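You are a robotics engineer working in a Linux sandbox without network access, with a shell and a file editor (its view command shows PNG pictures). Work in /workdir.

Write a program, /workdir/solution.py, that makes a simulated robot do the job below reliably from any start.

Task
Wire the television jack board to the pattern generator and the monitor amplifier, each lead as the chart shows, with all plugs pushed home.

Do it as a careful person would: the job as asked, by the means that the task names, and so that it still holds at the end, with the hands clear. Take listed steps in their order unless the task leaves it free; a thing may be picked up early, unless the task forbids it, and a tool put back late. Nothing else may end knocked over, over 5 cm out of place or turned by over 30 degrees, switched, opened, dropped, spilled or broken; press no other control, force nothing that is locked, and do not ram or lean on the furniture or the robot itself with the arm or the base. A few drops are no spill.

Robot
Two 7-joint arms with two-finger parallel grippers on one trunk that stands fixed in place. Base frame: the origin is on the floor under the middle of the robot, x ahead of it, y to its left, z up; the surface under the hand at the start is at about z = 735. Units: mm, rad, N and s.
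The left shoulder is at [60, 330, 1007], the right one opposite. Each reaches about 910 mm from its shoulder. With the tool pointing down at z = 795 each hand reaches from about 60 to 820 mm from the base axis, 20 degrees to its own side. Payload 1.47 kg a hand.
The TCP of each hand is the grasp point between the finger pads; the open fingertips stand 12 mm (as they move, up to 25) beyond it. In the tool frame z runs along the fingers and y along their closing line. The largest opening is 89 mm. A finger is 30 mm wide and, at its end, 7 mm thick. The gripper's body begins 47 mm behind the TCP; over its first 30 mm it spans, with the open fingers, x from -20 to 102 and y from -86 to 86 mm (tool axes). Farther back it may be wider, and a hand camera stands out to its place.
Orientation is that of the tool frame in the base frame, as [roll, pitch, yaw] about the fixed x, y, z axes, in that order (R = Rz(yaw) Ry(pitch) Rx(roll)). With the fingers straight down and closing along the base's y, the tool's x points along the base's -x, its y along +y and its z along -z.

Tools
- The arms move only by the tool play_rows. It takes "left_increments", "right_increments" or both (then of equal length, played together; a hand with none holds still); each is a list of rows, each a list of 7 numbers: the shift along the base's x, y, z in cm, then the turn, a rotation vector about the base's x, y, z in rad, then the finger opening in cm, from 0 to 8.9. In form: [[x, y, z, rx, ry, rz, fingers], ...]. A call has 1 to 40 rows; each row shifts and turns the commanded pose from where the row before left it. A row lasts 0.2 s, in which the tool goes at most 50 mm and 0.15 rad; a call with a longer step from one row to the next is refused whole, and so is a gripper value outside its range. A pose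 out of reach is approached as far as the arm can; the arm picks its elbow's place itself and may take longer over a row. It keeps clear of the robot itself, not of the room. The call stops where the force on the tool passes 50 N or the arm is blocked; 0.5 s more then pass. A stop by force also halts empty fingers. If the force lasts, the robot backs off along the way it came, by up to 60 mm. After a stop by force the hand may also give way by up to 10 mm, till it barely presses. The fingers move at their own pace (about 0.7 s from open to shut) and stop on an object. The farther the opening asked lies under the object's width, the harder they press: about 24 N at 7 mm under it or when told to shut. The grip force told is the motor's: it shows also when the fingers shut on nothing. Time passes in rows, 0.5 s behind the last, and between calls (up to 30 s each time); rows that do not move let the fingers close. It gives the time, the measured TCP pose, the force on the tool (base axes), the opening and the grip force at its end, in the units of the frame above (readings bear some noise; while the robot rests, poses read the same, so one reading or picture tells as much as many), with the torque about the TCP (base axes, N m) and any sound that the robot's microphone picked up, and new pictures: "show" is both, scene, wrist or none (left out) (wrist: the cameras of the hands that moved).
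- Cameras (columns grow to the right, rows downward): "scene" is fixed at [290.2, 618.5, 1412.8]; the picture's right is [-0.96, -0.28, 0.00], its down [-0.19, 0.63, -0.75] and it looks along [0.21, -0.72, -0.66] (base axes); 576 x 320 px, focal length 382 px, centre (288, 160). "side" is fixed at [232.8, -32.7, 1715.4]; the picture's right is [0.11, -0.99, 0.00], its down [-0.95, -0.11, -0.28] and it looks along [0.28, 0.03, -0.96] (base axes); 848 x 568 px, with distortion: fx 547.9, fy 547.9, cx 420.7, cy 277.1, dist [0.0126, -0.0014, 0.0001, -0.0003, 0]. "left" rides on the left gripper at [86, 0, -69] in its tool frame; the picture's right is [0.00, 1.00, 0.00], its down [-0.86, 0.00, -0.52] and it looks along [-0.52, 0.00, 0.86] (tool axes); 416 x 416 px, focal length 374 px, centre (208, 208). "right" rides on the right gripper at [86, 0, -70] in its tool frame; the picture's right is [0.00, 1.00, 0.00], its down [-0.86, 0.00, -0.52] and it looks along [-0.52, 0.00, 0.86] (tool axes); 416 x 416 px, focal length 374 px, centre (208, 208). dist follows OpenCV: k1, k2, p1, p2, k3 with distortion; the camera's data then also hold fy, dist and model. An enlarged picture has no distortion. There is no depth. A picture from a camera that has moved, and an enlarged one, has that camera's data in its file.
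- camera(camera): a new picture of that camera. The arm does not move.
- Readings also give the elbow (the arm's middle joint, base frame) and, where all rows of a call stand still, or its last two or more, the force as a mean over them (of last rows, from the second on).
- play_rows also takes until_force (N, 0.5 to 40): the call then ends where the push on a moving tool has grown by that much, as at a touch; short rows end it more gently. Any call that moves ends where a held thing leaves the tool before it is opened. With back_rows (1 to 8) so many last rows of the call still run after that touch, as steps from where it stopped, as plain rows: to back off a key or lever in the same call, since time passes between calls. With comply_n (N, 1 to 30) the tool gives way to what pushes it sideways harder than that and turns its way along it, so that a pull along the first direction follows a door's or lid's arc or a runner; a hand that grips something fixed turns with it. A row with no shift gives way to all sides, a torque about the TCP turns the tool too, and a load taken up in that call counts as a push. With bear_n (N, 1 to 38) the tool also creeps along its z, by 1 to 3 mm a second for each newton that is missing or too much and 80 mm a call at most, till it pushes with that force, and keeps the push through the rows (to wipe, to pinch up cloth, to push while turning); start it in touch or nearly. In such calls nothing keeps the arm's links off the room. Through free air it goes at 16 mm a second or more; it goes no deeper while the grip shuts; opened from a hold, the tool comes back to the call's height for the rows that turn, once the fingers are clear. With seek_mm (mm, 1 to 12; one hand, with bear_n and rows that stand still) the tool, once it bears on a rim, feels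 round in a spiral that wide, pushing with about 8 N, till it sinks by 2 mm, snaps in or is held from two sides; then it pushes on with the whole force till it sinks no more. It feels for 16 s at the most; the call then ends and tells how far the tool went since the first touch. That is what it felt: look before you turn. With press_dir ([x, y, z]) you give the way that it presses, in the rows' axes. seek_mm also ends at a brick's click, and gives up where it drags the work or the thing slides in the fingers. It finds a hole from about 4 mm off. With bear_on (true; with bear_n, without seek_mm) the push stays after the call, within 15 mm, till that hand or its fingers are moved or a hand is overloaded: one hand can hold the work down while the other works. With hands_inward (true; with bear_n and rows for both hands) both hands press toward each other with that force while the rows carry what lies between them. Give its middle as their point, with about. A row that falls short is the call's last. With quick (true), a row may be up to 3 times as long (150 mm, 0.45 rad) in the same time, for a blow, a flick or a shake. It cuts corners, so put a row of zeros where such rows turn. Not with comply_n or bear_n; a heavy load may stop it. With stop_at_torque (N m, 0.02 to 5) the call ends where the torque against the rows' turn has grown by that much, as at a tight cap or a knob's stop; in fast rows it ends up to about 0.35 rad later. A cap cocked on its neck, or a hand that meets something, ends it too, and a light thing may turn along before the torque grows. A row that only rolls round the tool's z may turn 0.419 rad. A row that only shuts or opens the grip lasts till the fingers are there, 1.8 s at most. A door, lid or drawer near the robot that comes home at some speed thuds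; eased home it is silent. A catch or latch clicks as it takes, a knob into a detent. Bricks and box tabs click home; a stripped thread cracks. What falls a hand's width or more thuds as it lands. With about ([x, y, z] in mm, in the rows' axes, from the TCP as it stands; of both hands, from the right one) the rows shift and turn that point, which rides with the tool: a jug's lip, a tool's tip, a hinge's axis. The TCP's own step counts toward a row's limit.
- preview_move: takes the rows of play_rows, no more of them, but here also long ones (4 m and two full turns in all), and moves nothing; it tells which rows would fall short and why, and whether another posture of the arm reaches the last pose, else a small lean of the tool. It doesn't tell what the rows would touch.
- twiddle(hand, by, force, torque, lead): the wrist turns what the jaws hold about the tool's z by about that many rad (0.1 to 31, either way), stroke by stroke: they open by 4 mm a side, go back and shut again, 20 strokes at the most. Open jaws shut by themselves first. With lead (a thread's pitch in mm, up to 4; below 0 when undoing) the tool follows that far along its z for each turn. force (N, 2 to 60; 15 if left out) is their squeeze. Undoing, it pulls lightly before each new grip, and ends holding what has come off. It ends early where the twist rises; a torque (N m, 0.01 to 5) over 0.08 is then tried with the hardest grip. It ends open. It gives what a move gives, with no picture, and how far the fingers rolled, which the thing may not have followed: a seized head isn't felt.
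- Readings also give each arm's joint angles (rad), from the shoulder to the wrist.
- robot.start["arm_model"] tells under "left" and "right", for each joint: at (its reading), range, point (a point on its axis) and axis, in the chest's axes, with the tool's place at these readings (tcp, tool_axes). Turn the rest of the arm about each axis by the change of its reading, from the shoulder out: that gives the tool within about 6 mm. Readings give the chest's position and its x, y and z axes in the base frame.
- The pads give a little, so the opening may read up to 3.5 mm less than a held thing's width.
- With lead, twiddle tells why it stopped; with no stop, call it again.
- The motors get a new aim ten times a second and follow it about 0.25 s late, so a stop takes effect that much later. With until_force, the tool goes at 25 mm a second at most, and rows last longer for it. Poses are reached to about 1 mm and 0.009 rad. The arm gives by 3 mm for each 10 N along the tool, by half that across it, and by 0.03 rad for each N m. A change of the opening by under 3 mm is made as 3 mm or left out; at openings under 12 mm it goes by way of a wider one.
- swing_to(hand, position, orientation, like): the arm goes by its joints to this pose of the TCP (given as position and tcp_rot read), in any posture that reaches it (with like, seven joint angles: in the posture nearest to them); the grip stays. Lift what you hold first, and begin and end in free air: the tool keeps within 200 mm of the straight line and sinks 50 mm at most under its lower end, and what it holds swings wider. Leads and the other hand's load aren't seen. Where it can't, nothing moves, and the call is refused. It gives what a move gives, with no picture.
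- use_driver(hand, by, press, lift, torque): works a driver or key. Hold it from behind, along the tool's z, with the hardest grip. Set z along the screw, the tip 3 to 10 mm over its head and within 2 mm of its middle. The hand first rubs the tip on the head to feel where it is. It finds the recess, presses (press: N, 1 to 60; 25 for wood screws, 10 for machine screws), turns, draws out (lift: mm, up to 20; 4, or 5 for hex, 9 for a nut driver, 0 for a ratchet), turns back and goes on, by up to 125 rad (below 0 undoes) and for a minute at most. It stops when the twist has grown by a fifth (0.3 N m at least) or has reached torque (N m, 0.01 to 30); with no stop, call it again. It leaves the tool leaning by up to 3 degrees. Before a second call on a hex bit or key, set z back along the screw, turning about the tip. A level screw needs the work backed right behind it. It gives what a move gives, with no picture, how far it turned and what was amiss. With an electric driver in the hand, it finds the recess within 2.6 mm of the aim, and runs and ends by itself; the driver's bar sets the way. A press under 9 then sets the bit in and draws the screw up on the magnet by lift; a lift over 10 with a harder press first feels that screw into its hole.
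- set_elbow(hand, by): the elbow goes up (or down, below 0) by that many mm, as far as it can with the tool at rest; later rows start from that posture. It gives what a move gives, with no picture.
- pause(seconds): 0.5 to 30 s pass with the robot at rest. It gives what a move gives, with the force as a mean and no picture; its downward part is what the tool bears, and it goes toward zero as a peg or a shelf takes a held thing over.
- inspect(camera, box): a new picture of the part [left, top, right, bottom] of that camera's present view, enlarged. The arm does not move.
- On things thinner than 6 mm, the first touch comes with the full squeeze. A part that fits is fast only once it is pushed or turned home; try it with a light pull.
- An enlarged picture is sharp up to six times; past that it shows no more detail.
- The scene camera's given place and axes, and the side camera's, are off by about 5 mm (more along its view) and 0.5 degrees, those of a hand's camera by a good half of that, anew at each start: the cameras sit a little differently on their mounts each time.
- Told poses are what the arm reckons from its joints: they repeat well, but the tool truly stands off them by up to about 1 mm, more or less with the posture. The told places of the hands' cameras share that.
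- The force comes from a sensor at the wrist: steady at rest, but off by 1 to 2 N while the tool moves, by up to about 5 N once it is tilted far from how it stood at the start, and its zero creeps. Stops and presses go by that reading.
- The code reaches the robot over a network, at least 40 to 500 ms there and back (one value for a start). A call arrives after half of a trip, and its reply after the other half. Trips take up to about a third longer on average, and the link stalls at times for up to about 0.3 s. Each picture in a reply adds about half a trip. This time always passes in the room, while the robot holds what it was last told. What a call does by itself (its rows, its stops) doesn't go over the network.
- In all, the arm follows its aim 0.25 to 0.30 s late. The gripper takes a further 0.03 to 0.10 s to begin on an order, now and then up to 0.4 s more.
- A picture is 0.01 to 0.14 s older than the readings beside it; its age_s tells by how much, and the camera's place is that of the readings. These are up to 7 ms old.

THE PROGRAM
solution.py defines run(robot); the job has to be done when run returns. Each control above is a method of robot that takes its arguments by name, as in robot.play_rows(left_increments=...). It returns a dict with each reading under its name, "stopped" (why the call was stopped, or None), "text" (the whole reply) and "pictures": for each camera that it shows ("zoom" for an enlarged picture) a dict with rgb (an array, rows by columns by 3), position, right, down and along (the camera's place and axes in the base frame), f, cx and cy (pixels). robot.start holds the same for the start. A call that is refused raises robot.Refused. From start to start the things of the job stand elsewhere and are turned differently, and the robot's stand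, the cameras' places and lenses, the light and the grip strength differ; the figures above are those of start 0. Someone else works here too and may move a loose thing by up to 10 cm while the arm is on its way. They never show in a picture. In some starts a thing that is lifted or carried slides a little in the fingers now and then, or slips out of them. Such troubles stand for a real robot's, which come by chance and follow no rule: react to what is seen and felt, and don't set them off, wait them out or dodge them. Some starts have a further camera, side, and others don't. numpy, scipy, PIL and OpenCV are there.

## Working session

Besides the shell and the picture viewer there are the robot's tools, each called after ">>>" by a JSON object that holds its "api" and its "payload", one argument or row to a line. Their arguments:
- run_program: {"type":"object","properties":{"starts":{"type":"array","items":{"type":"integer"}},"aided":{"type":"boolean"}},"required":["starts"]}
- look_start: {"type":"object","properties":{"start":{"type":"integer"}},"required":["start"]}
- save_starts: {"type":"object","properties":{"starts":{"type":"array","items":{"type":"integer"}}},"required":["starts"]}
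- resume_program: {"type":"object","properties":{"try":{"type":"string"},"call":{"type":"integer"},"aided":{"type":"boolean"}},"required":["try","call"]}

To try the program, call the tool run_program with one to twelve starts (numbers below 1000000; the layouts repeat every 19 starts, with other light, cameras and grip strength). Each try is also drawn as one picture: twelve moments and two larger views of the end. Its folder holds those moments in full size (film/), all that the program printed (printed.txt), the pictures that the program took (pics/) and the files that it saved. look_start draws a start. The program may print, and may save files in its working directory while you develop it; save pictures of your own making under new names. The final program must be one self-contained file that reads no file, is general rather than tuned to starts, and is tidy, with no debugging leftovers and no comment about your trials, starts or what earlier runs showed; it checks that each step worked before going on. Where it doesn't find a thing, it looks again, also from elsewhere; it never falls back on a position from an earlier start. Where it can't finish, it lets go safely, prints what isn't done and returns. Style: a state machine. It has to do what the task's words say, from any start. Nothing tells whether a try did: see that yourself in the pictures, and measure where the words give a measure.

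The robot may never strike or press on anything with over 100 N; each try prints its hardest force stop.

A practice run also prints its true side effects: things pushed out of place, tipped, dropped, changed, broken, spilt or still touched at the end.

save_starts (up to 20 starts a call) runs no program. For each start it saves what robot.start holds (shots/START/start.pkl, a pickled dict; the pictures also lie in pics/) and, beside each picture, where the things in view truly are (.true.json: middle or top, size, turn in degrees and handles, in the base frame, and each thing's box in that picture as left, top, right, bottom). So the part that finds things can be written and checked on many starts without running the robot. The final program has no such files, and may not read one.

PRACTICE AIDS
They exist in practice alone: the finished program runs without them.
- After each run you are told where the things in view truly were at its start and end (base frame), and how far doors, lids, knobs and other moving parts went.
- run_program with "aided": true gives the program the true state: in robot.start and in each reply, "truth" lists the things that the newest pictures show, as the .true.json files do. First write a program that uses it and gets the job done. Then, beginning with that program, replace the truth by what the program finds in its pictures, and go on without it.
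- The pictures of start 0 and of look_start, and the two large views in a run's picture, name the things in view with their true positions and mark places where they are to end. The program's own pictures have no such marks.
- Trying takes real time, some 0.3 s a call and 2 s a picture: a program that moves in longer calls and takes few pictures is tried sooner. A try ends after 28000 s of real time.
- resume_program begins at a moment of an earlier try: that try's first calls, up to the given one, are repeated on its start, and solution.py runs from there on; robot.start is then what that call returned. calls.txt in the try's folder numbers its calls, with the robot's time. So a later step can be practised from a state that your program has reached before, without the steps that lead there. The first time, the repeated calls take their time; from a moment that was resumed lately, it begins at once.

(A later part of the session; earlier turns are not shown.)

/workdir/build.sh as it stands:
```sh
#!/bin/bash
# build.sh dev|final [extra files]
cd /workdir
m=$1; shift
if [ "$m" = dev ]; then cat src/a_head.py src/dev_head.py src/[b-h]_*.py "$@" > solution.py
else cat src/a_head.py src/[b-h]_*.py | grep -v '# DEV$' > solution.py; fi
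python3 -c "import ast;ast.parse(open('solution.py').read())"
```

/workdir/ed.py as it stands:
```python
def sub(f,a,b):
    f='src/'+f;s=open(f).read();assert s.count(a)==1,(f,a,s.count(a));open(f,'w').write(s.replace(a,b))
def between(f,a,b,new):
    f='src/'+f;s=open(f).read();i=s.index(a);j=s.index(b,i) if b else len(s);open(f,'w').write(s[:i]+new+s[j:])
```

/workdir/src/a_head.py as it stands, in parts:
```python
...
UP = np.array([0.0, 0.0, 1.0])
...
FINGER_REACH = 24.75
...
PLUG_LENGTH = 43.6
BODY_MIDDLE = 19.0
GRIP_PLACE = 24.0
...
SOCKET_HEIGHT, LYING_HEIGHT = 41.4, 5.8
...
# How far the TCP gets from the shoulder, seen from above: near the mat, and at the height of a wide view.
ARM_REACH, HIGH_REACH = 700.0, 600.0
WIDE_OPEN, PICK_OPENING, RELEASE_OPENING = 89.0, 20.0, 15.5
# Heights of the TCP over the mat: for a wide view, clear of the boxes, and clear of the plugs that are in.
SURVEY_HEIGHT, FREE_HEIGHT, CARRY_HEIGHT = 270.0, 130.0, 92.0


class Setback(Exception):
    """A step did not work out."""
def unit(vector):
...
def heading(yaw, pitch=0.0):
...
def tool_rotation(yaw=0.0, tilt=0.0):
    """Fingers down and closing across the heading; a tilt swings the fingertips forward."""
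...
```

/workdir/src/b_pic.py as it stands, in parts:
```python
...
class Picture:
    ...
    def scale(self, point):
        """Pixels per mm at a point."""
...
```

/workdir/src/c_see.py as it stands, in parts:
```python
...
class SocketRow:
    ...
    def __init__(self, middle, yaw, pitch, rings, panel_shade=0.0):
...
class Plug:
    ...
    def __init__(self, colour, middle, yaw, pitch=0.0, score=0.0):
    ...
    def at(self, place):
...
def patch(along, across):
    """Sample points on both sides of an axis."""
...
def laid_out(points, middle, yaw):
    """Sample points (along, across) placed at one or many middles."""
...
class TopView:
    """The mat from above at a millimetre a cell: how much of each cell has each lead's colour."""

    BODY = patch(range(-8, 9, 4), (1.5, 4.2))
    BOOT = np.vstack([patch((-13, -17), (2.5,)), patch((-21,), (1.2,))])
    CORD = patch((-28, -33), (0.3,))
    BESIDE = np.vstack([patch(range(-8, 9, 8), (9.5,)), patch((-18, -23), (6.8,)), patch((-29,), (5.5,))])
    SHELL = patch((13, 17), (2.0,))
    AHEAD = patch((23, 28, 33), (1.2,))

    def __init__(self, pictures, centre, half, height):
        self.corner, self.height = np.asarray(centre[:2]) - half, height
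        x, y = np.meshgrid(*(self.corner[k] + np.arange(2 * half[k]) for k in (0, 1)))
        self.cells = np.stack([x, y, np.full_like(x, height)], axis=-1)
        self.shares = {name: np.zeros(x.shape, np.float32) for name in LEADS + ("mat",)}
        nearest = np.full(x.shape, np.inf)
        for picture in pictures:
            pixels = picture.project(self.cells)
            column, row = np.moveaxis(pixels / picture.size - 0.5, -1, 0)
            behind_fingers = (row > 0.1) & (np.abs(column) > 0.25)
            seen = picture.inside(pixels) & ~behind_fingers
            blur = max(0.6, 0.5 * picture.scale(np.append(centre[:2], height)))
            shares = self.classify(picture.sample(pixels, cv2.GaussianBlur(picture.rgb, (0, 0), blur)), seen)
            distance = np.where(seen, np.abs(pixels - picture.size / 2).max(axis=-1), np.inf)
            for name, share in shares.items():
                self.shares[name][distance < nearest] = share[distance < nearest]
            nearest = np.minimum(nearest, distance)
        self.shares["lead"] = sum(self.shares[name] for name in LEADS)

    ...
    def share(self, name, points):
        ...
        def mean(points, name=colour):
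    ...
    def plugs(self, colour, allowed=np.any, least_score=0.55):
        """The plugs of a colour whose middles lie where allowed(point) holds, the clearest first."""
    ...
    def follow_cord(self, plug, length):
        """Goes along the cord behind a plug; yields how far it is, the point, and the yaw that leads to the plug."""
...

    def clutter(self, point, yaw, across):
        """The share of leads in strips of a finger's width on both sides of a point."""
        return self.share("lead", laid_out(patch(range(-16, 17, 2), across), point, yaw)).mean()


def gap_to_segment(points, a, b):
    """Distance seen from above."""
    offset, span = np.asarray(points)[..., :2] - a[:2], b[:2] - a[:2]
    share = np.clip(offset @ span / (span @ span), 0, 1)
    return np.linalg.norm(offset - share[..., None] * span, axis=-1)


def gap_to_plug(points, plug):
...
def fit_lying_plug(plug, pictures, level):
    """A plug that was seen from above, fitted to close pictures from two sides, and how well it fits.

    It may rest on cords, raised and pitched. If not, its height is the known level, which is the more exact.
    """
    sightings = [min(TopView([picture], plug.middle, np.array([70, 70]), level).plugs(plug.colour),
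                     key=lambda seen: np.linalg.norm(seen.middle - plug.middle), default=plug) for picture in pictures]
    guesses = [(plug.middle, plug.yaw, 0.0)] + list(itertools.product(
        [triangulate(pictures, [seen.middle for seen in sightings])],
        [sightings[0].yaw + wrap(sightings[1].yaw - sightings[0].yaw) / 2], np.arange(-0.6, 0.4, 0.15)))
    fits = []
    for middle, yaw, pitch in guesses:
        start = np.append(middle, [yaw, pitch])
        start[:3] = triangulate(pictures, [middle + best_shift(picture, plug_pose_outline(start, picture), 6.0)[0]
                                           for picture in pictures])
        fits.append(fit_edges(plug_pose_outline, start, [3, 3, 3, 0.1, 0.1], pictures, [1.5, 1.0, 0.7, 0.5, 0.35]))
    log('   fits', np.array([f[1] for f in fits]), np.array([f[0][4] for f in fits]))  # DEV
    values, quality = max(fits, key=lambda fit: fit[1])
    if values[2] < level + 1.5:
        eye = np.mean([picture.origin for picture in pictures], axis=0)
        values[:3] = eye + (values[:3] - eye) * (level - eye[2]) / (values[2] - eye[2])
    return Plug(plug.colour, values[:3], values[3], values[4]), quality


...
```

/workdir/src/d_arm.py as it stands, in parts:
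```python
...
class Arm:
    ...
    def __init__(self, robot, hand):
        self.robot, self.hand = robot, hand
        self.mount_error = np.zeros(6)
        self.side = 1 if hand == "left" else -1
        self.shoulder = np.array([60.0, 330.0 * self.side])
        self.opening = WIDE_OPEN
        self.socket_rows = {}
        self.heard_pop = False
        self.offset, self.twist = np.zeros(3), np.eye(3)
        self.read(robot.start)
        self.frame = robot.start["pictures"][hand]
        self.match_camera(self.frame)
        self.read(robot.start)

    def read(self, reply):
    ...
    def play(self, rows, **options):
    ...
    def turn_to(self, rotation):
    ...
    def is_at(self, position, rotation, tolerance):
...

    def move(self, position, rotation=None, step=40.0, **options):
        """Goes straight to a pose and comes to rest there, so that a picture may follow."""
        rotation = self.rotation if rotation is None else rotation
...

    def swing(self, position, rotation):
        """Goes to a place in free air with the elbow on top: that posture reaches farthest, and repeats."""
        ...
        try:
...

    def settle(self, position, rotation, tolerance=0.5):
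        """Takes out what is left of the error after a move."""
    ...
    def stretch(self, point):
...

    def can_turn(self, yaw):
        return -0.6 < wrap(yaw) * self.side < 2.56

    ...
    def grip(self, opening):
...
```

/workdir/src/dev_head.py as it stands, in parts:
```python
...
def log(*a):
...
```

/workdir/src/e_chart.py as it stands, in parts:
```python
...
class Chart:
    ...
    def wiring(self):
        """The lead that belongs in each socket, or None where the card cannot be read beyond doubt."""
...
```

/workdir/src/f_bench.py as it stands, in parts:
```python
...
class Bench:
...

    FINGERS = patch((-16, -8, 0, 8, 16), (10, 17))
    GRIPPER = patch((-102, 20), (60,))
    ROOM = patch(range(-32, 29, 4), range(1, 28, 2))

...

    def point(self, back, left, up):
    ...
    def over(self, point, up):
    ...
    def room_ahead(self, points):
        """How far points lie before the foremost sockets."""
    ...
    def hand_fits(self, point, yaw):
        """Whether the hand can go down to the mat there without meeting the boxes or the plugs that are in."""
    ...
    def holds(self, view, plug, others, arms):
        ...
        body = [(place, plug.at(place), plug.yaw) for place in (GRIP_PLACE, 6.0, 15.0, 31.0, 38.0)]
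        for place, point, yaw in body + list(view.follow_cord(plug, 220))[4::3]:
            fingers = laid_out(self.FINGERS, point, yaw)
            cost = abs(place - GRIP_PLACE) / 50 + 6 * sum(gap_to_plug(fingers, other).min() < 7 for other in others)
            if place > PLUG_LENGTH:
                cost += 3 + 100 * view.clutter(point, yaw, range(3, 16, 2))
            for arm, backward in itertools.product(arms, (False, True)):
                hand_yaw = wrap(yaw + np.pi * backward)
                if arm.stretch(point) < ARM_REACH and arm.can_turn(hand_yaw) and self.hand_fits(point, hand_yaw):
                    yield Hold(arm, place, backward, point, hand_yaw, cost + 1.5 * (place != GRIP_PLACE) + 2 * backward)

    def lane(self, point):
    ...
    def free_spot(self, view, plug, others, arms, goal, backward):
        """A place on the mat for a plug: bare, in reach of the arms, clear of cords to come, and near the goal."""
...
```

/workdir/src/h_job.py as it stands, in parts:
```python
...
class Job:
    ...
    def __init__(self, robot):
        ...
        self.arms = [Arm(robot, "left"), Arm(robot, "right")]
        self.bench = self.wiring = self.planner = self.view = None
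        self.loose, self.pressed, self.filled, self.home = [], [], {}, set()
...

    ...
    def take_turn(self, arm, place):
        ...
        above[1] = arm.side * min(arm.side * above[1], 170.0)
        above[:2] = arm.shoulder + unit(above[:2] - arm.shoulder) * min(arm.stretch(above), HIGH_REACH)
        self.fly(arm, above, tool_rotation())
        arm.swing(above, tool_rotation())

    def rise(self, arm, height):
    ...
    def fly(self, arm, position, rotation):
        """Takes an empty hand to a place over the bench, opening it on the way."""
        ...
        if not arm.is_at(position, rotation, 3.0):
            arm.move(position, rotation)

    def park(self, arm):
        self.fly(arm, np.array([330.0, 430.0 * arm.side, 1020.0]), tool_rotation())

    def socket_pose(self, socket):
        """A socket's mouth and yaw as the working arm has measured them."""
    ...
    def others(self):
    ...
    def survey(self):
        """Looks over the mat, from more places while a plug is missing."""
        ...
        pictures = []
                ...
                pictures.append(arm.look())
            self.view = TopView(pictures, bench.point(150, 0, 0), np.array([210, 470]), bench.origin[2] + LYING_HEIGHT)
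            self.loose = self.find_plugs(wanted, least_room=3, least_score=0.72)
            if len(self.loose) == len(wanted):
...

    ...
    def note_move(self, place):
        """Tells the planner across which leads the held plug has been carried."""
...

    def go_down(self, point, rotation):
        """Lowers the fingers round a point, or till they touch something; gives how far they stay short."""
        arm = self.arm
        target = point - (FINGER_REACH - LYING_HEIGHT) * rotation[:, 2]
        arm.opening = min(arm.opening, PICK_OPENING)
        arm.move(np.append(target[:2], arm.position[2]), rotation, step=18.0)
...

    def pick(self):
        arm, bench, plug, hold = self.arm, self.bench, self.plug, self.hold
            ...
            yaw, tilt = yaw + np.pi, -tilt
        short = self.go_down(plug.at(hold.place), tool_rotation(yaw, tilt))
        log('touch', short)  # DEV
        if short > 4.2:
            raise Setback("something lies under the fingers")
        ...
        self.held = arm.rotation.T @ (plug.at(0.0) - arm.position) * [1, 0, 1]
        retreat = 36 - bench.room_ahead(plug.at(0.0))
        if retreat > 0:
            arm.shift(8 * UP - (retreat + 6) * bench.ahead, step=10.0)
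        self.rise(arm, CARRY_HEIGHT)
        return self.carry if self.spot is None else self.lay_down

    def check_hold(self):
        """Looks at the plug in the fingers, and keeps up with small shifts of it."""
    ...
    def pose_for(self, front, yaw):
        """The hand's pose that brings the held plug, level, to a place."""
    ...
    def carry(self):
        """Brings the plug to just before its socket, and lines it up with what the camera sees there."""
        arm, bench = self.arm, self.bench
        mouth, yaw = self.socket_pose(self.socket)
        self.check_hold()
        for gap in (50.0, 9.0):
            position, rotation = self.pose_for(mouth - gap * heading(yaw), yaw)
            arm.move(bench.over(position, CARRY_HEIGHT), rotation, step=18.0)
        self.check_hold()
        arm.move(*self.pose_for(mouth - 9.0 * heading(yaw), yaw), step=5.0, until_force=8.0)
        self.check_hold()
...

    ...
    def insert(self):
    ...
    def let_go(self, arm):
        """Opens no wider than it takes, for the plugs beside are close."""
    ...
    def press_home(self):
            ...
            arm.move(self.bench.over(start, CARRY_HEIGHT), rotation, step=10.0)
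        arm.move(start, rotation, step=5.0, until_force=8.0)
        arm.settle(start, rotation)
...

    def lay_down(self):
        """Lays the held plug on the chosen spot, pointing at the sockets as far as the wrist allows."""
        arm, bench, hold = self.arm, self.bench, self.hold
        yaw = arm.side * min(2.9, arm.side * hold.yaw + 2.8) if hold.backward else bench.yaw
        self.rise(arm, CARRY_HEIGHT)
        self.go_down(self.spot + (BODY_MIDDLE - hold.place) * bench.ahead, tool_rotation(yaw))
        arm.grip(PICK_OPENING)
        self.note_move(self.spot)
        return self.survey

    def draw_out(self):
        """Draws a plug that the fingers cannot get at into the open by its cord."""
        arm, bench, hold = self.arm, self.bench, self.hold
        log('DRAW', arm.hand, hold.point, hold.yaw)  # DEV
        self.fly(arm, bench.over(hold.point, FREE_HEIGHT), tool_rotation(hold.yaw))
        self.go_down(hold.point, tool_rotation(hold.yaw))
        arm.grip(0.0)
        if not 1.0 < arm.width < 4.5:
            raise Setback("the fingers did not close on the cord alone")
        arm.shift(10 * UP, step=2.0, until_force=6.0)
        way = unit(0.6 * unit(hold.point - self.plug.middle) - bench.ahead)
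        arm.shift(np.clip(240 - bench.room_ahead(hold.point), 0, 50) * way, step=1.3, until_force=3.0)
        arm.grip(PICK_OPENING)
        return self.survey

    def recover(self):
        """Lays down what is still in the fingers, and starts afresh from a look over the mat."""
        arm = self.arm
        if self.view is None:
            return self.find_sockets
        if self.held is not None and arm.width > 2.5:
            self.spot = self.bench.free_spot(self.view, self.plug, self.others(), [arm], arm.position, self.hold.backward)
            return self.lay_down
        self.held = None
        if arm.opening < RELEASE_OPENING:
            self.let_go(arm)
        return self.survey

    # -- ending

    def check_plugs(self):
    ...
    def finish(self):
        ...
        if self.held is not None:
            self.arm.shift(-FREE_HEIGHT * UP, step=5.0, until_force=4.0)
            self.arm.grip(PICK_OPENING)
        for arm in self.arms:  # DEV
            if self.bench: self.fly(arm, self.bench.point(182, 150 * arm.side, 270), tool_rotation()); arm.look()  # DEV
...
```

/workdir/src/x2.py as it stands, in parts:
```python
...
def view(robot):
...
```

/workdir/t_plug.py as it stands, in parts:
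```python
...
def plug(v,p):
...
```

View /workdir/runs/021_start35/probe.png

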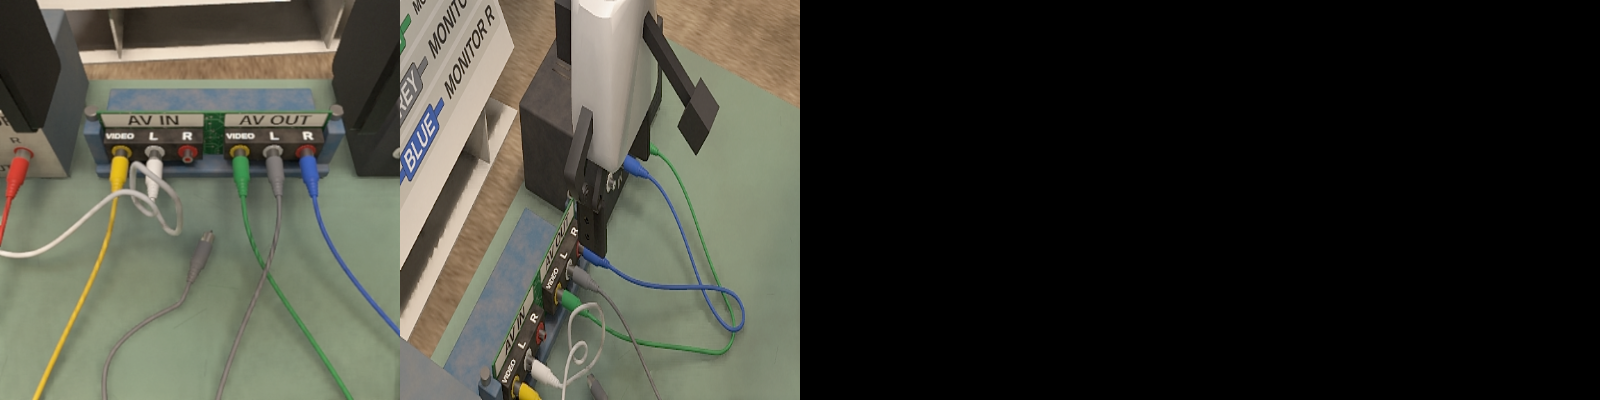

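```bash
cd /workdir && cp -r src src_015 && cat > /tmp/e3.py <<'EOF'
from ed import *
sub('a_head.py','''ARM_REACH, HIGH_REACH = 700.0, 600.0''','''ARM_REACH, HIGH_REACH = 700.0, 650.0''')
sub('a_head.py','''# Heights of the TCP over the mat: for a wide view, clear of the boxes, and clear of the plugs that are in.
SURVEY_HEIGHT, FREE_HEIGHT, CARRY_HEIGHT = 270.0, 130.0, 92.0
''','''# Heights of the TCP over the mat: for a wide view, with a whole cord in the air, over the boxes, and over the plugs.
SURVEY_HEIGHT, LIFT_HEIGHT, FREE_HEIGHT, CARRY_HEIGHT = 270.0, 255.0, 130.0, 92.0
# A cord arches from its socket at about this height and this far; a pull of TUG newtons means that one is caught.
ARCH_HEIGHT, ARCH_LENGTH, TUG = 33.0, 100.0, 5.0
''')
between('c_see.py','    def clutter(self','def gap_to_segment','''    def clutter(self, points, colour):
        """How much of the leads other than one there is at some points."""
        return self.share("lead", points) - self.share(colour, points)


''')
sub('d_arm.py','self.heard_pop = False','self.heard_pop = self.among_cords = False')
between('d_arm.py','    def move(self','    def swing(','''    def move(self, position, rotation=None, step=40.0):
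        """Goes straight to a pose and comes to rest there, so that a picture may follow. Among cords it feels its way."""
        rotation = self.rotation if rotation is None else rotation
        rows = self.rows(position - self.position, self.turn_to(rotation), step) + 2 * self.rows(np.zeros(3))
        guard = {"until_force": TUG} if self.among_cords else {}
        if not self.play(rows, **guard) or not self.is_at(position, rotation, 8.0):
            raise Setback("the %s hand did not get to its place" % self.hand)

''')
sub('d_arm.py','''    def can_turn(self''','''    def within(self, point, reach):
        """A point, drawn toward the shoulder if it lies beyond a reach."""
        return np.append(self.shoulder + unit(point[:2] - self.shoulder) * min(self.stretch(point), reach), point[2])

    def can_turn(self''')
sub('f_bench.py','''    GRIPPER = patch''','''    GRASP = patch(range(-16, 17, 2), range(1, 16, 2))
    GRIPPER = patch''')
sub('f_bench.py','''list(view.follow_cord(plug, 220))[4::3]:
            fingers = laid_out(self.FINGERS, point, yaw)
''','''list(view.follow_cord(plug, 140))[4::2]:
            fingers, grasp = laid_out(self.FINGERS, point, yaw), laid_out(self.GRASP, point, yaw)
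''')
sub('f_bench.py','''            if place > PLUG_LENGTH:
                cost += 3 + 100 * view.clutter(point, yaw, range(3, 16, 2))
''','''            cost += 40 * np.mean(view.clutter(grasp, plug.colour) * (self.room_ahead(grasp) > ARCH_LENGTH))
            cost += 1.5 * (place != GRIP_PLACE) + 2 * (place > PLUG_LENGTH)
''')
sub('f_bench.py','''cost + 1.5 * (place != GRIP_PLACE) + 2 * backward)
''','''cost + 2 * backward)

    def way_in(self, arches, hold, colour):
        """How far to the side of a hold the shut fingers come down between the cords that arch from the sockets."""
        def cost(aside):
            strips = [laid_out(self.GRASP * [1, width], hold.point + aside, hold.yaw) for width in (0.6, 1.0, 1.5)]
            return sum(arches.clutter(strip, colour).mean() for strip in strips) + np.linalg.norm(aside) / 700

        asides = [shift * self.left for shift in range(-24, 25, 3)]
        return min((aside for aside in asides if self.hand_fits(hold.point + aside, hold.yaw)
                    and hold.arm.stretch(hold.point + aside) < ARM_REACH), key=cost)
''')
sub('h_job.py','''        above[:2] = arm.shoulder + unit(above[:2] - arm.shoulder) * min(arm.stretch(above), HIGH_REACH)
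''','''        above = arm.within(above, HIGH_REACH - 50)
''')
sub('h_job.py','''            arm.move(position, rotation)

    def park''','''            arm.move(position, rotation)
        if self.bench and position[2] > self.bench.origin[2] + LIFT_HEIGHT:
            arm.among_cords = False

    def park''')
sub('h_job.py','self.planner = self.view = None','self.planner = self.view = self.arches = None')
sub('h_job.py','''            self.view = TopView(pictures, bench.point(150, 0, 0), np.array([210, 470]), bench.origin[2] + LYING_HEIGHT)
''','''            self.view = TopView(pictures, bench.point(150, 0, LYING_HEIGHT), (210, 470))
            self.arches = TopView(pictures, bench.point(80, 0, ARCH_HEIGHT), (70, 350))
''')
sub('c_see.py','''    def __init__(self, pictures, centre, half, height):
        self.corner, self.height = np.asarray(centre[:2]) - half, height
''','''    def __init__(self, pictures, centre, half):
        self.corner = centre[:2] - half
''')
sub('c_see.py','np.full_like(x, height)','np.full_like(x, centre[2])')
sub('c_see.py','picture.scale(np.append(centre[:2], height))','picture.scale(centre)')
sub('c_see.py','TopView([picture], plug.middle, np.array([70, 70]), level)','TopView([picture], np.append(plug.middle[:2], level), (70, 70))')
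sub('c_see.py','"""The mat from above at','"""A level from above at')
between('h_job.py','    def go_down(self','    def pick(self','''    def go_down(self, point, rotation, aside=None):
        """Lowers the fingers to a point, or till they touch something; gives how far they stay short.

        Empty fingers come down shut and to one side, and open just over the point, so that no cord gets between them.
        """
        arm = self.arm
        target = point - (FINGER_REACH - LYING_HEIGHT) * rotation[:, 2]
        hover = target + 19 * UP
        entry = hover if aside is None else hover + aside
        arm.opening = 0.0
        arm.move(np.append(entry[:2], arm.position[2]), rotation, step=18.0)
        arm.among_cords = True
        arm.move(entry, rotation, step=5.0)
        if aside is not None:
            arm.move(hover, rotation, step=5.0)
            arm.grip(PICK_OPENING)
        arm.settle(hover, rotation, 1.0)
        arm.shift(-22 * UP, step=2.0, until_force=4.0)
        return arm.position[2] - target[2]

''')
sub('h_job.py','''        short = self.go_down(plug.at(hold.place), tool_rotation(yaw, tilt))
        log('touch', short)  # DEV
''','''        aside = bench.way_in(self.arches, hold, plug.colour)
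        short = self.go_down(plug.at(hold.place), tool_rotation(yaw, tilt), aside)
        log('touch', short, 'aside', aside)  # DEV
''')
sub('h_job.py','''        retreat = 36 - bench.room_ahead(plug.at(0.0))
        if retreat > 0:
            arm.shift(8 * UP - (retreat + 6) * bench.ahead, step=10.0)
        self.rise(arm, CARRY_HEIGHT)
        return self.carry if self.spot is None else self.lay_down
''','''        retreat = max(42 - bench.room_ahead(plug.at(0.0)), 0.0)
        arm.move(arm.position + 14 * UP, step=5.0)
        arm.move(arm.position + aside - retreat * bench.ahead, step=5.0)
        self.rise(arm, CARRY_HEIGHT)
        return self.carry if self.spot is None else self.lay_down

    def travel(self, place, rotation):
        """Takes the held plug over a place. Across other leads it lifts the whole cord where it can, not to drag them."""
        arm, bench, colour = self.arm, self.bench, self.plug.colour
        start, goal = bench.lane(arm.position), bench.lane(place)
        anchors = [bench.lane(bench.mouth(socket)) for socket in self.filled if self.wiring[socket] == colour]
        ends = [plug.middle for plug in self.others()]
        ends += [bench.mouth(socket) for socket in self.filled if self.wiring[socket] != colour]
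        crosses = any((bench.lane(end) - start) * (bench.lane(end) - goal) < 0 for end in ends)
        if anchors and crosses and all(lower != colour for _, lower in self.planner.on_top):
            lanes = np.clip([start, goal], anchors[0] - 100, anchors[0] + 100)
            for lane, up in ((lanes[0], LIFT_HEIGHT), (lanes[1], LIFT_HEIGHT), (goal, FREE_HEIGHT + 20)):
                arm.move(arm.within(bench.point(125, lane, up), HIGH_REACH), rotation, step=18.0)
        arm.move(bench.over(place, CARRY_HEIGHT), rotation, step=18.0)
''')
sub('h_job.py','''            position, rotation = self.pose_for(mouth - gap * heading(yaw), yaw)
            arm.move(bench.over(position, CARRY_HEIGHT), rotation, step=18.0)
''','''            self.travel(*self.pose_for(mouth - gap * heading(yaw), yaw))
''')
sub('h_job.py','''        arm, bench = self.arm, self.bench
        mouth, yaw = self.socket_pose(self.socket)
        self.check_hold()''','''        arm = self.arm
        mouth, yaw = self.socket_pose(self.socket)
        self.check_hold()''')
sub('h_job.py','yaw), step=5.0, until_force=8.0)','yaw), step=5.0)')
sub('h_job.py','''        arm.move(start, rotation, step=5.0, until_force=8.0)''','''        arm.among_cords = True
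        arm.move(start, rotation, step=5.0)''')
between('h_job.py','    def lay_down(self','    # -- ending','''    def lay_down(self):
        """Lays the held plug on the chosen spot, pointing at the sockets as far as the wrist allows."""
        arm, bench, hold = self.arm, self.bench, self.hold
        rotation = tool_rotation(arm.side * min(2.9, arm.side * hold.yaw + 2.8) if hold.backward else bench.yaw)
        place = self.spot + (BODY_MIDDLE - hold.place) * bench.ahead
        self.travel(place, rotation)
        self.go_down(place, rotation)
        arm.grip(PICK_OPENING)
        self.note_move(self.spot)
        return self.survey

    def put_down(self):
        """Lets go of the held plug right below where it is."""
        self.arm.shift(self.bench.over(self.arm.position, 0) - self.arm.position, step=4.0, until_force=4.0)
        self.arm.grip(PICK_OPENING)
        self.held = None

    def draw_out(self):
        """Draws a plug that the fingers cannot get at into the open by its cord."""
        arm, bench, hold = self.arm, self.bench, self.hold
        log('DRAW', arm.hand, hold.point, hold.yaw)  # DEV
        self.fly(arm, bench.over(hold.point, FREE_HEIGHT), tool_rotation(hold.yaw))
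        self.go_down(hold.point, tool_rotation(hold.yaw), bench.way_in(self.arches, hold, self.plug.colour))
        arm.grip(0.0)
        if not 1.0 < arm.width < 4.5:
            raise Setback("the fingers did not close on the cord alone")
        way = -unit(heading(hold.yaw) + 0.8 * bench.ahead) * np.clip(85 - bench.room_ahead(self.plug.middle), 30, 60)
        for shift in (7 * UP, way, -6 * UP):
            arm.shift(shift, step=1.5, until_force=3.0)
        arm.grip(PICK_OPENING)
        return self.survey

    def recover(self):
        """Lays down what is still in the fingers, or sheds a cord from them, and starts afresh from a survey."""
        arm, bench = self.arm, self.bench
        if self.view is None:
            return self.find_sockets
        height = arm.position[2] - bench.origin[2]
        if self.held is not None and arm.width > 2.5:
            if self.spot is None and (bench.room_ahead(arm.position) < 50 or gap_to_plug(arm.position, self.plug) > 35):
                self.spot = bench.free_spot(self.view, self.plug, self.others(), [arm], self.plug.middle, False)
                self.rise(arm, CARRY_HEIGHT)
                return self.lay_down
            self.put_down()
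        elif arm.stopped and arm.among_cords and height > CARRY_HEIGHT - 15:
            arm.shift(-np.clip(height - CARRY_HEIGHT, 0, 25) * UP, step=5.0)
            arm.grip(WIDE_OPEN)
        elif arm.opening < RELEASE_OPENING:
            self.let_go(arm)
        self.held = None
        return self.survey

''')
sub('h_job.py','''            self.arm.shift(-FREE_HEIGHT * UP, step=5.0, until_force=4.0)
            self.arm.grip(PICK_OPENING)
''','''            self.put_down()
''')
EOF
python3 - <<'EOF'
import sys; sys.path.insert(0,'/workdir')
exec(open('/tmp/e3.py').read())
EOF
./build.sh dev; python3 -m pyflakes solution.py 2>&1 | head; grep -n "\.height" src/[a-h]_*.py
```

```text
python3.13: No module named pyflakes
```

```bash
cd /workdir && python3 - <<'EOF'
from ed import *
sub('h_job.py','''        for gap in (50.0, 9.0):
            self.travel(*self.pose_for(mouth - gap * heading(yaw), yaw))
''','''        position, rotation = self.pose_for(mouth - 9.0 * heading(yaw), yaw)
        self.travel(position - 40.0 * heading(yaw), rotation)
        arm.move(self.bench.over(position, CARRY_HEIGHT), rotation)
''')
EOF
./build.sh dev
```

```text
(no output)
```

>>> {"api": "run_program", "payload": {
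  "starts": [50,54,40,55,38,22]
}}

```text
start 50: the program ran to its end; ended at 2374 s after 1321 calls; force stops 0; side effects: none; picture: runs/022_start50/film.png
truly, at the start (base frame, mm): yellow patch lead middle [448.0, 92.0, 748.0]; yellow patch plug middle [573.0, 114.0, 752.0], turned -90.0 degrees; yellow patch plug middle [573.0, 70.0, 752.0], turned -90.0 degrees; white patch lead middle [448.0, -232.0, 748.0]; white patch plug middle [572.0, -210.0, 752.0], turned -90.0 degrees; white patch plug middle [572.0, -254.0, 752.0], turned -90.0 degrees; red patch lead middle [448.0, 200.0, 748.0]; red patch plug middle [573.0, 222.0, 752.0], turned -90.0 degrees; red patch plug middle [573.0, 178.0, 752.0], turned -90.0 degrees; green patch lead middle [448.0, -124.0, 748.0]; green patch plug middle [572.0, -102.0, 752.0], turned -90.0 degrees; green patch plug middle [572.0, -146.0, 752.0], turned -90.0 degrees; grey patch lead middle [448.0, -16.0, 748.0]; grey patch plug middle [572.0, 6.0, 752.0], turned -90.0 degrees; grey patch plug middle [572.0, -38.0, 752.0], turned -90.0 degrees; blue patch lead middle [448.0, -340.0, 748.0]
truly, at the end (base frame, mm): yellow patch lead middle [509.0, 79.0, 766.0]; yellow patch plug middle [623.0, 155.0, 788.0], turned -90.0 degrees; yellow patch plug middle [631.0, 7.0, 788.0], turned -89.0 degrees; white patch lead middle [522.0, 42.0, 768.0]; white patch plug middle [632.0, -21.0, 788.0], turned -89.0 degrees; white patch plug middle [623.0, 123.0, 788.0], turned -90.0 degrees; red patch lead middle [519.0, 17.0, 769.0]; red patch plug middle [632.0, -49.0, 788.0], turned -89.0 degrees; red patch plug middle [623.0, 91.0, 788.0], turned -90.0 degrees; green patch lead middle [516.0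, -192.0, 767.0]; green patch plug middle [633.0, -93.0, 788.0], turned -89.0 degrees; green patch plug middle [623.0, -295.0, 788.0], turned -90.0 degrees; grey patch lead middle [516.0, -170.0, 767.0]; grey patch plug middle [623.0, -231.0, 788.0], turned -90.0 degrees; grey patch plug middle [634.0, -121.0, 788.0], turned -89.0 degrees; blue patch lead middle [517.0, -204.0, 766.0]
All twelve plugs are home.

start 54: the program ran to its end; ended at 1426 s after 787 calls; force stops 0; side effects: none; picture: runs/022_start54/film.png
truly, at the start (base frame, mm): yellow patch lead middle [498.0, 142.0, 748.0]; yellow patch plug middle [623.0, 164.0, 752.0], turned -90.0 degrees; yellow patch plug middle [623.0, 120.0, 752.0], turned -90.0 degrees; white patch lead middle [498.0, -182.0, 748.0]; white patch plug middle [622.0, -160.0, 752.0], turned -90.0 degrees; white patch plug middle [622.0, -204.0, 752.0], turned -90.0 degrees; red patch lead middle [498.0, 250.0, 748.0]; red patch plug middle [623.0, 272.0, 752.0], turned -90.0 degrees; red patch plug middle [623.0, 228.0, 752.0], turned -90.0 degrees; green patch lead middle [498.0, -74.0, 748.0]; green patch plug middle [622.0, -52.0, 752.0], turned -90.0 degrees; green patch plug middle [622.0, -96.0, 752.0], turned -90.0 degrees; grey patch lead middle [498.0, 34.0, 748.0]; grey patch plug middle [623.0, 56.0, 752.0], turned -90.0 degrees; grey patch plug middle [622.0, 12.0, 752.0], turned -90.0 degrees; blue patch lead middle [498.0, -290.0, 748.0]
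truly, at the end (base frame, mm): yellow patch lead middle [555.0, 134.0, 765.0]; yellow patch plug middle [673.0, 205.0, 788.0], turned -90.0 degrees; yellow patch plug middle [673.0, 58.0, 788.0], turned -90.0 degrees; white patch lead middle [566.0, 99.0, 766.0]; white patch plug middle [673.0, 30.0, 788.0], turned -90.0 degrees; white patch plug middle [673.0, 173.0, 788.0], turned -90.0 degrees; red patch lead middle [564.0, 71.0, 768.0]; red patch plug middle [673.0, 2.0, 788.0], turned -90.0 degrees; red patch plug middle [673.0, 141.0, 788.0], turned -90.0 degrees; green patch lead middle [561.0, -142.0, 767.0]; green patch plug middle [673.0, -42.0, 788.0], turned -90.0 degrees; green patch plug middle [673.0, -245.0, 788.0], turned -90.0 degrees; grey patch lead middle [560.0, -122.0, 768.0]; grey patch plug middle [673.0, -181.0, 788.0], turned -90.0 degrees; grey patch plug middle [673.0, -70.0, 788.0], turned -90.0 degrees; blue patch lead middle [561.0, -156.0, 767.0]
All twelve plugs are home.

start 40: the program ran to its end; ended at 1328 s after 751 calls; force stops 0; side effects: none; picture: runs/022_start40/film.png
truly, at the start (base frame, mm): yellow patch lead middle [498.0, 192.0, 748.0]; yellow patch plug middle [623.0, 214.0, 752.0], turned -90.0 degrees; yellow patch plug middle [623.0, 170.0, 752.0], turned -90.0 degrees; white patch lead middle [498.0, -132.0, 748.0]; white patch plug middle [622.0, -110.0, 752.0], turned -90.0 degrees; white patch plug middle [622.0, -154.0, 752.0], turned -90.0 degrees; red patch lead middle [498.0, 300.0, 748.0]; red patch plug middle [623.0, 322.0, 752.0], turned -90.0 degrees; red patch plug middle [623.0, 278.0, 752.0], turned -90.0 degrees; green patch lead middle [498.0, -24.0, 748.0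]; green patch plug middle [622.0, -2.0, 752.0], turned -90.0 degrees; green patch plug middle [622.0, -46.0, 752.0], turned -90.0 degrees; grey patch lead middle [498.0, 84.0, 748.0]; grey patch plug middle [623.0, 106.0, 752.0], turned -90.0 degrees; grey patch plug middle [623.0, 62.0, 752.0], turned -90.0 degrees; blue patch lead middle [498.0, -240.0, 748.0]
truly, at the end (base frame, mm): yellow patch lead middle [555.0, 185.0, 766.0]; yellow patch plug middle [673.0, 255.0, 788.0], turned -90.0 degrees; yellow patch plug middle [673.0, 108.0, 788.0], turned -90.0 degrees; white patch lead middle [566.0, 148.0, 766.0]; white patch plug middle [673.0, 80.0, 788.0], turned -90.0 degrees; white patch plug middle [673.0, 223.0, 788.0], turned -90.0 degrees; red patch lead middle [564.0, 122.0, 768.0]; red patch plug middle [673.0, 52.0, 788.0], turned -90.0 degrees; red patch plug middle [673.0, 191.0, 788.0], turned -90.0 degrees; green patch lead middle [561.0, -91.0, 767.0]; green patch plug middle [673.0, 8.0, 788.0], turned -90.0 degrees; green patch plug middle [673.0, -195.0, 788.0], turned -90.0 degrees; grey patch lead middle [561.0, -71.0, 768.0]; grey patch plug middle [673.0, -131.0, 788.0], turned -90.0 degrees; grey patch plug middle [673.0, -20.0, 788.0], turned -90.0 degrees; blue patch lead middle [562.0, -105.0, 766.0]
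All twelve plugs are home.

start 55: the program ran to its end; ended at 1510 s after 783 calls; force stops 0; side effects: none; picture: runs/022_start55/film.png
truly, at the start (base frame, mm): yellow patch lead middle [495.0, 195.0, 748.0]; yellow patch plug middle [619.0, 218.0, 752.0], turned -90.0 degrees; yellow patch plug middle [619.0, 174.0, 752.0], turned -90.0 degrees; white patch lead middle [496.0, -129.0, 748.0]; white patch plug middle [621.0, -106.0, 752.0], turned -90.0 degrees; white patch plug middle [621.0, -150.0, 752.0], turned -90.0 degrees; red patch lead middle [494.0, 303.0, 748.0]; red patch plug middle [619.0, 326.0, 752.0], turned -90.0 degrees; red patch plug middle [619.0, 282.0, 752.0], turned -90.0 degrees; green patch lead middle [496.0, -21.0, 748.0]; green patch plug middle [620.0, 2.0, 752.0], turned -90.0 degrees; green patch plug middle [621.0, -42.0, 752.0], turned -90.0 degrees; grey patch lead middle [495.0, 87.0, 748.0]; grey patch plug middle [620.0, 110.0, 752.0], turned -90.0 degrees; grey patch plug middle [620.0, 66.0, 752.0], turned -90.0 degrees; blue patch lead middle [497.0, -237.0, 748.0]
truly, at the end (base frame, mm): yellow patch lead middle [552.0, 188.0, 766.0]; yellow patch plug middle [669.0, 259.0, 788.0], turned -90.0 degrees; yellow patch plug middle [671.0, 112.0, 788.0], turned -90.0 degrees; white patch lead middle [563.0, 152.0, 766.0]; white patch plug middle [671.0, 84.0, 788.0], turned -90.0 degrees; white patch plug middle [669.0, 227.0, 788.0], turned -90.0 degrees; red patch lead middle [561.0, 125.0, 768.0]; red patch plug middle [671.0, 56.0, 788.0], turned -90.0 degrees; red patch plug middle [670.0, 195.0, 788.0], turned -90.0 degrees; green patch lead middle [559.0, -87.0, 767.0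]; green patch plug middle [671.0, 12.0, 788.0], turned -90.0 degrees; green patch plug middle [671.0, -191.0, 788.0], turned -90.0 degrees; grey patch lead middle [559.0, -68.0, 768.0]; grey patch plug middle [671.0, -127.0, 788.0], turned -90.0 degrees; grey patch plug middle [671.0, -16.0, 788.0], turned -90.0 degrees; blue patch lead middle [560.0, -101.0, 766.0]
All twelve plugs are home.

start 38: the program ran to its end; ended at 1314 s after 801 calls; force stops 0; side effects: none; picture: runs/022_start38/film.png
truly, at the start (base frame, mm): yellow patch lead middle [398.0, 142.0, 748.0]; yellow patch plug middle [523.0, 164.0, 752.0], turned -90.0 degrees; yellow patch plug middle [523.0, 120.0, 752.0], turned -90.0 degrees; white patch lead middle [398.0, -182.0, 748.0]; white patch plug middle [522.0, -160.0, 752.0], turned -90.0 degrees; white patch plug middle [522.0, -204.0, 752.0], turned -90.0 degrees; red patch lead middle [398.0, 250.0, 748.0]; red patch plug middle [523.0, 272.0, 752.0], turned -90.0 degrees; red patch plug middle [523.0, 228.0, 752.0], turned -90.0 degrees; green patch lead middle [398.0, -74.0, 748.0]; green patch plug middle [522.0, -52.0, 752.0], turned -90.0 degrees; green patch plug middle [522.0, -96.0, 752.0], turned -90.0 degrees; grey patch lead middle [398.0, 34.0, 748.0]; grey patch plug middle [523.0, 56.0, 752.0], turned -90.0 degrees; grey patch plug middle [522.0, 12.0, 752.0], turned -90.0 degrees; blue patch lead middle [398.0, -290.0, 748.0]
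truly, at the end (base frame, mm): yellow patch lead middle [455.0, 135.0, 766.0]; yellow patch plug middle [573.0, 205.0, 788.0], turned -90.0 degrees; yellow patch plug middle [573.0, 58.0, 788.0], turned -90.0 degrees; white patch lead middle [465.0, 98.0, 766.0]; white patch plug middle [573.0, 30.0, 788.0], turned -90.0 degrees; white patch plug middle [573.0, 173.0, 788.0], turned -90.0 degrees; red patch lead middle [463.0, 74.0, 770.0]; red patch plug middle [573.0, 2.0, 788.0], turned -90.0 degrees; red patch plug middle [573.0, 141.0, 788.0], turned -90.0 degrees; green patch lead middle [461.0, -141.0, 767.0]; green patch plug middle [573.0, -42.0, 788.0], turned -90.0 degrees; green patch plug middle [573.0, -245.0, 788.0], turned -90.0 degrees; grey patch lead middle [460.0, -121.0, 768.0]; grey patch plug middle [573.0, -181.0, 788.0], turned -90.0 degrees; grey patch plug middle [573.0, -70.0, 788.0], turned -90.0 degrees; blue patch lead middle [462.0, -155.0, 766.0]
All twelve plugs are home.

start 22: the program ran to its end; ended at 1486 s after 738 calls; force stops 0; side effects: none; picture: runs/022_start22/film.png
truly, at the start (base frame, mm): yellow patch lead middle [348.0, 142.0, 748.0]; yellow patch plug middle [473.0, 164.0, 752.0], turned -90.0 degrees; yellow patch plug middle [473.0, 120.0, 752.0], turned -90.0 degrees; white patch lead middle [348.0, -182.0, 748.0]; white patch plug middle [472.0, -160.0, 752.0], turned -90.0 degrees; white patch plug middle [472.0, -204.0, 752.0], turned -90.0 degrees; red patch lead middle [348.0, 250.0, 748.0]; red patch plug middle [473.0, 272.0, 752.0], turned -90.0 degrees; red patch plug middle [473.0, 228.0, 752.0], turned -90.0 degrees; green patch lead middle [348.0, -74.0, 748.0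]; green patch plug middle [472.0, -52.0, 752.0], turned -90.0 degrees; green patch plug middle [472.0, -96.0, 752.0], turned -90.0 degrees; grey patch lead middle [348.0, 34.0, 748.0]; grey patch plug middle [473.0, 56.0, 752.0], turned -90.0 degrees; grey patch plug middle [472.0, 12.0, 752.0], turned -90.0 degrees; blue patch lead middle [348.0, -290.0, 748.0]
truly, at the end (base frame, mm): yellow patch lead middle [406.0, 135.0, 766.0]; yellow patch plug middle [523.0, 205.0, 788.0], turned -90.0 degrees; yellow patch plug middle [524.0, 58.0, 788.0], turned -90.0 degrees; white patch lead middle [416.0, 98.0, 766.0]; white patch plug middle [524.0, 30.0, 788.0], turned -90.0 degrees; white patch plug middle [523.0, 173.0, 788.0], turned -90.0 degrees; red patch lead middle [415.0, 71.0, 768.0]; red patch plug middle [524.0, 2.0, 788.0], turned -90.0 degrees; red patch plug middle [523.0, 141.0, 788.0], turned -90.0 degrees; green patch lead middle [411.0, -141.0, 767.0]; green patch plug middle [524.0, -42.0, 788.0], turned -90.0 degrees; green patch plug middle [523.0, -245.0, 788.0], turned -90.0 degrees; grey patch lead middle [411.0, -121.0, 767.0]; grey patch plug middle [523.0, -181.0, 788.0], turned -90.0 degrees; grey patch plug middle [524.0, -70.0, 788.0], turned -90.0 degrees; blue patch lead middle [412.0, -155.0, 766.0]
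All twelve plugs are home.
```

```bash
cd /workdir; python3 rep.py 022 12 | cut -c1-170
```

```text
022_start22 grip 27.9 Fmax 20 picks 13 lay 1 draw 0 snap 12 pop 0 press 0 judge 7.4..7.6 q0.77 q lying 0.66 held 0.83 ahead 0.86 calib 0.79
022_start38 grip 26.9 Fmax 21 picks 15 lay 3 draw 0 snap 12 pop 0 press 0 judge 7.2..7.7 q0.66 q lying 0.67 held 0.75 ahead 0.77 calib 0.96
022_start40 grip 23.9 Fmax 21 picks 15 lay 3 draw 0 snap 12 pop 0 press 0 judge 7.3..7.7 q0.71 q lying 0.61 held 0.57 ahead 0.94 calib 0.95
022_start50 grip 27.9 Fmax 30 picks 26 lay 13 draw 0 snap 14 pop 2 press 2 judge 5.8..9.1 q0.25 q lying 0.60 held 0.47 ahead 0.44 calib 0.94
     184 r t=170.2 [617.4 -91.4 807.5] [ 0.1  0.2{'heard': 'pop'}
     235 r t=203.1 [598.4 -91.7 805.6] [ 0.5  0.8{'heard': 'pop'}
     287 PRESSED ('AV OUT', 'VIDEO') (False, np.True_)
     961 SETBACK the socket is not in plain view
022_start54 grip 25.9 Fmax 21 picks 16 lay 4 draw 0 snap 12 pop 0 press 0 judge 7.2..7.4 q0.72 q lying 0.68 held 0.76 ahead 0.84 calib 0.95
022_start55 grip 27.9 Fmax 21 picks 16 lay 4 draw 0 snap 12 pop 0 press 0 judge 7.3..7.6 q0.72 q lying 0.69 held 0.76 ahead 0.81 calib 0.75
```

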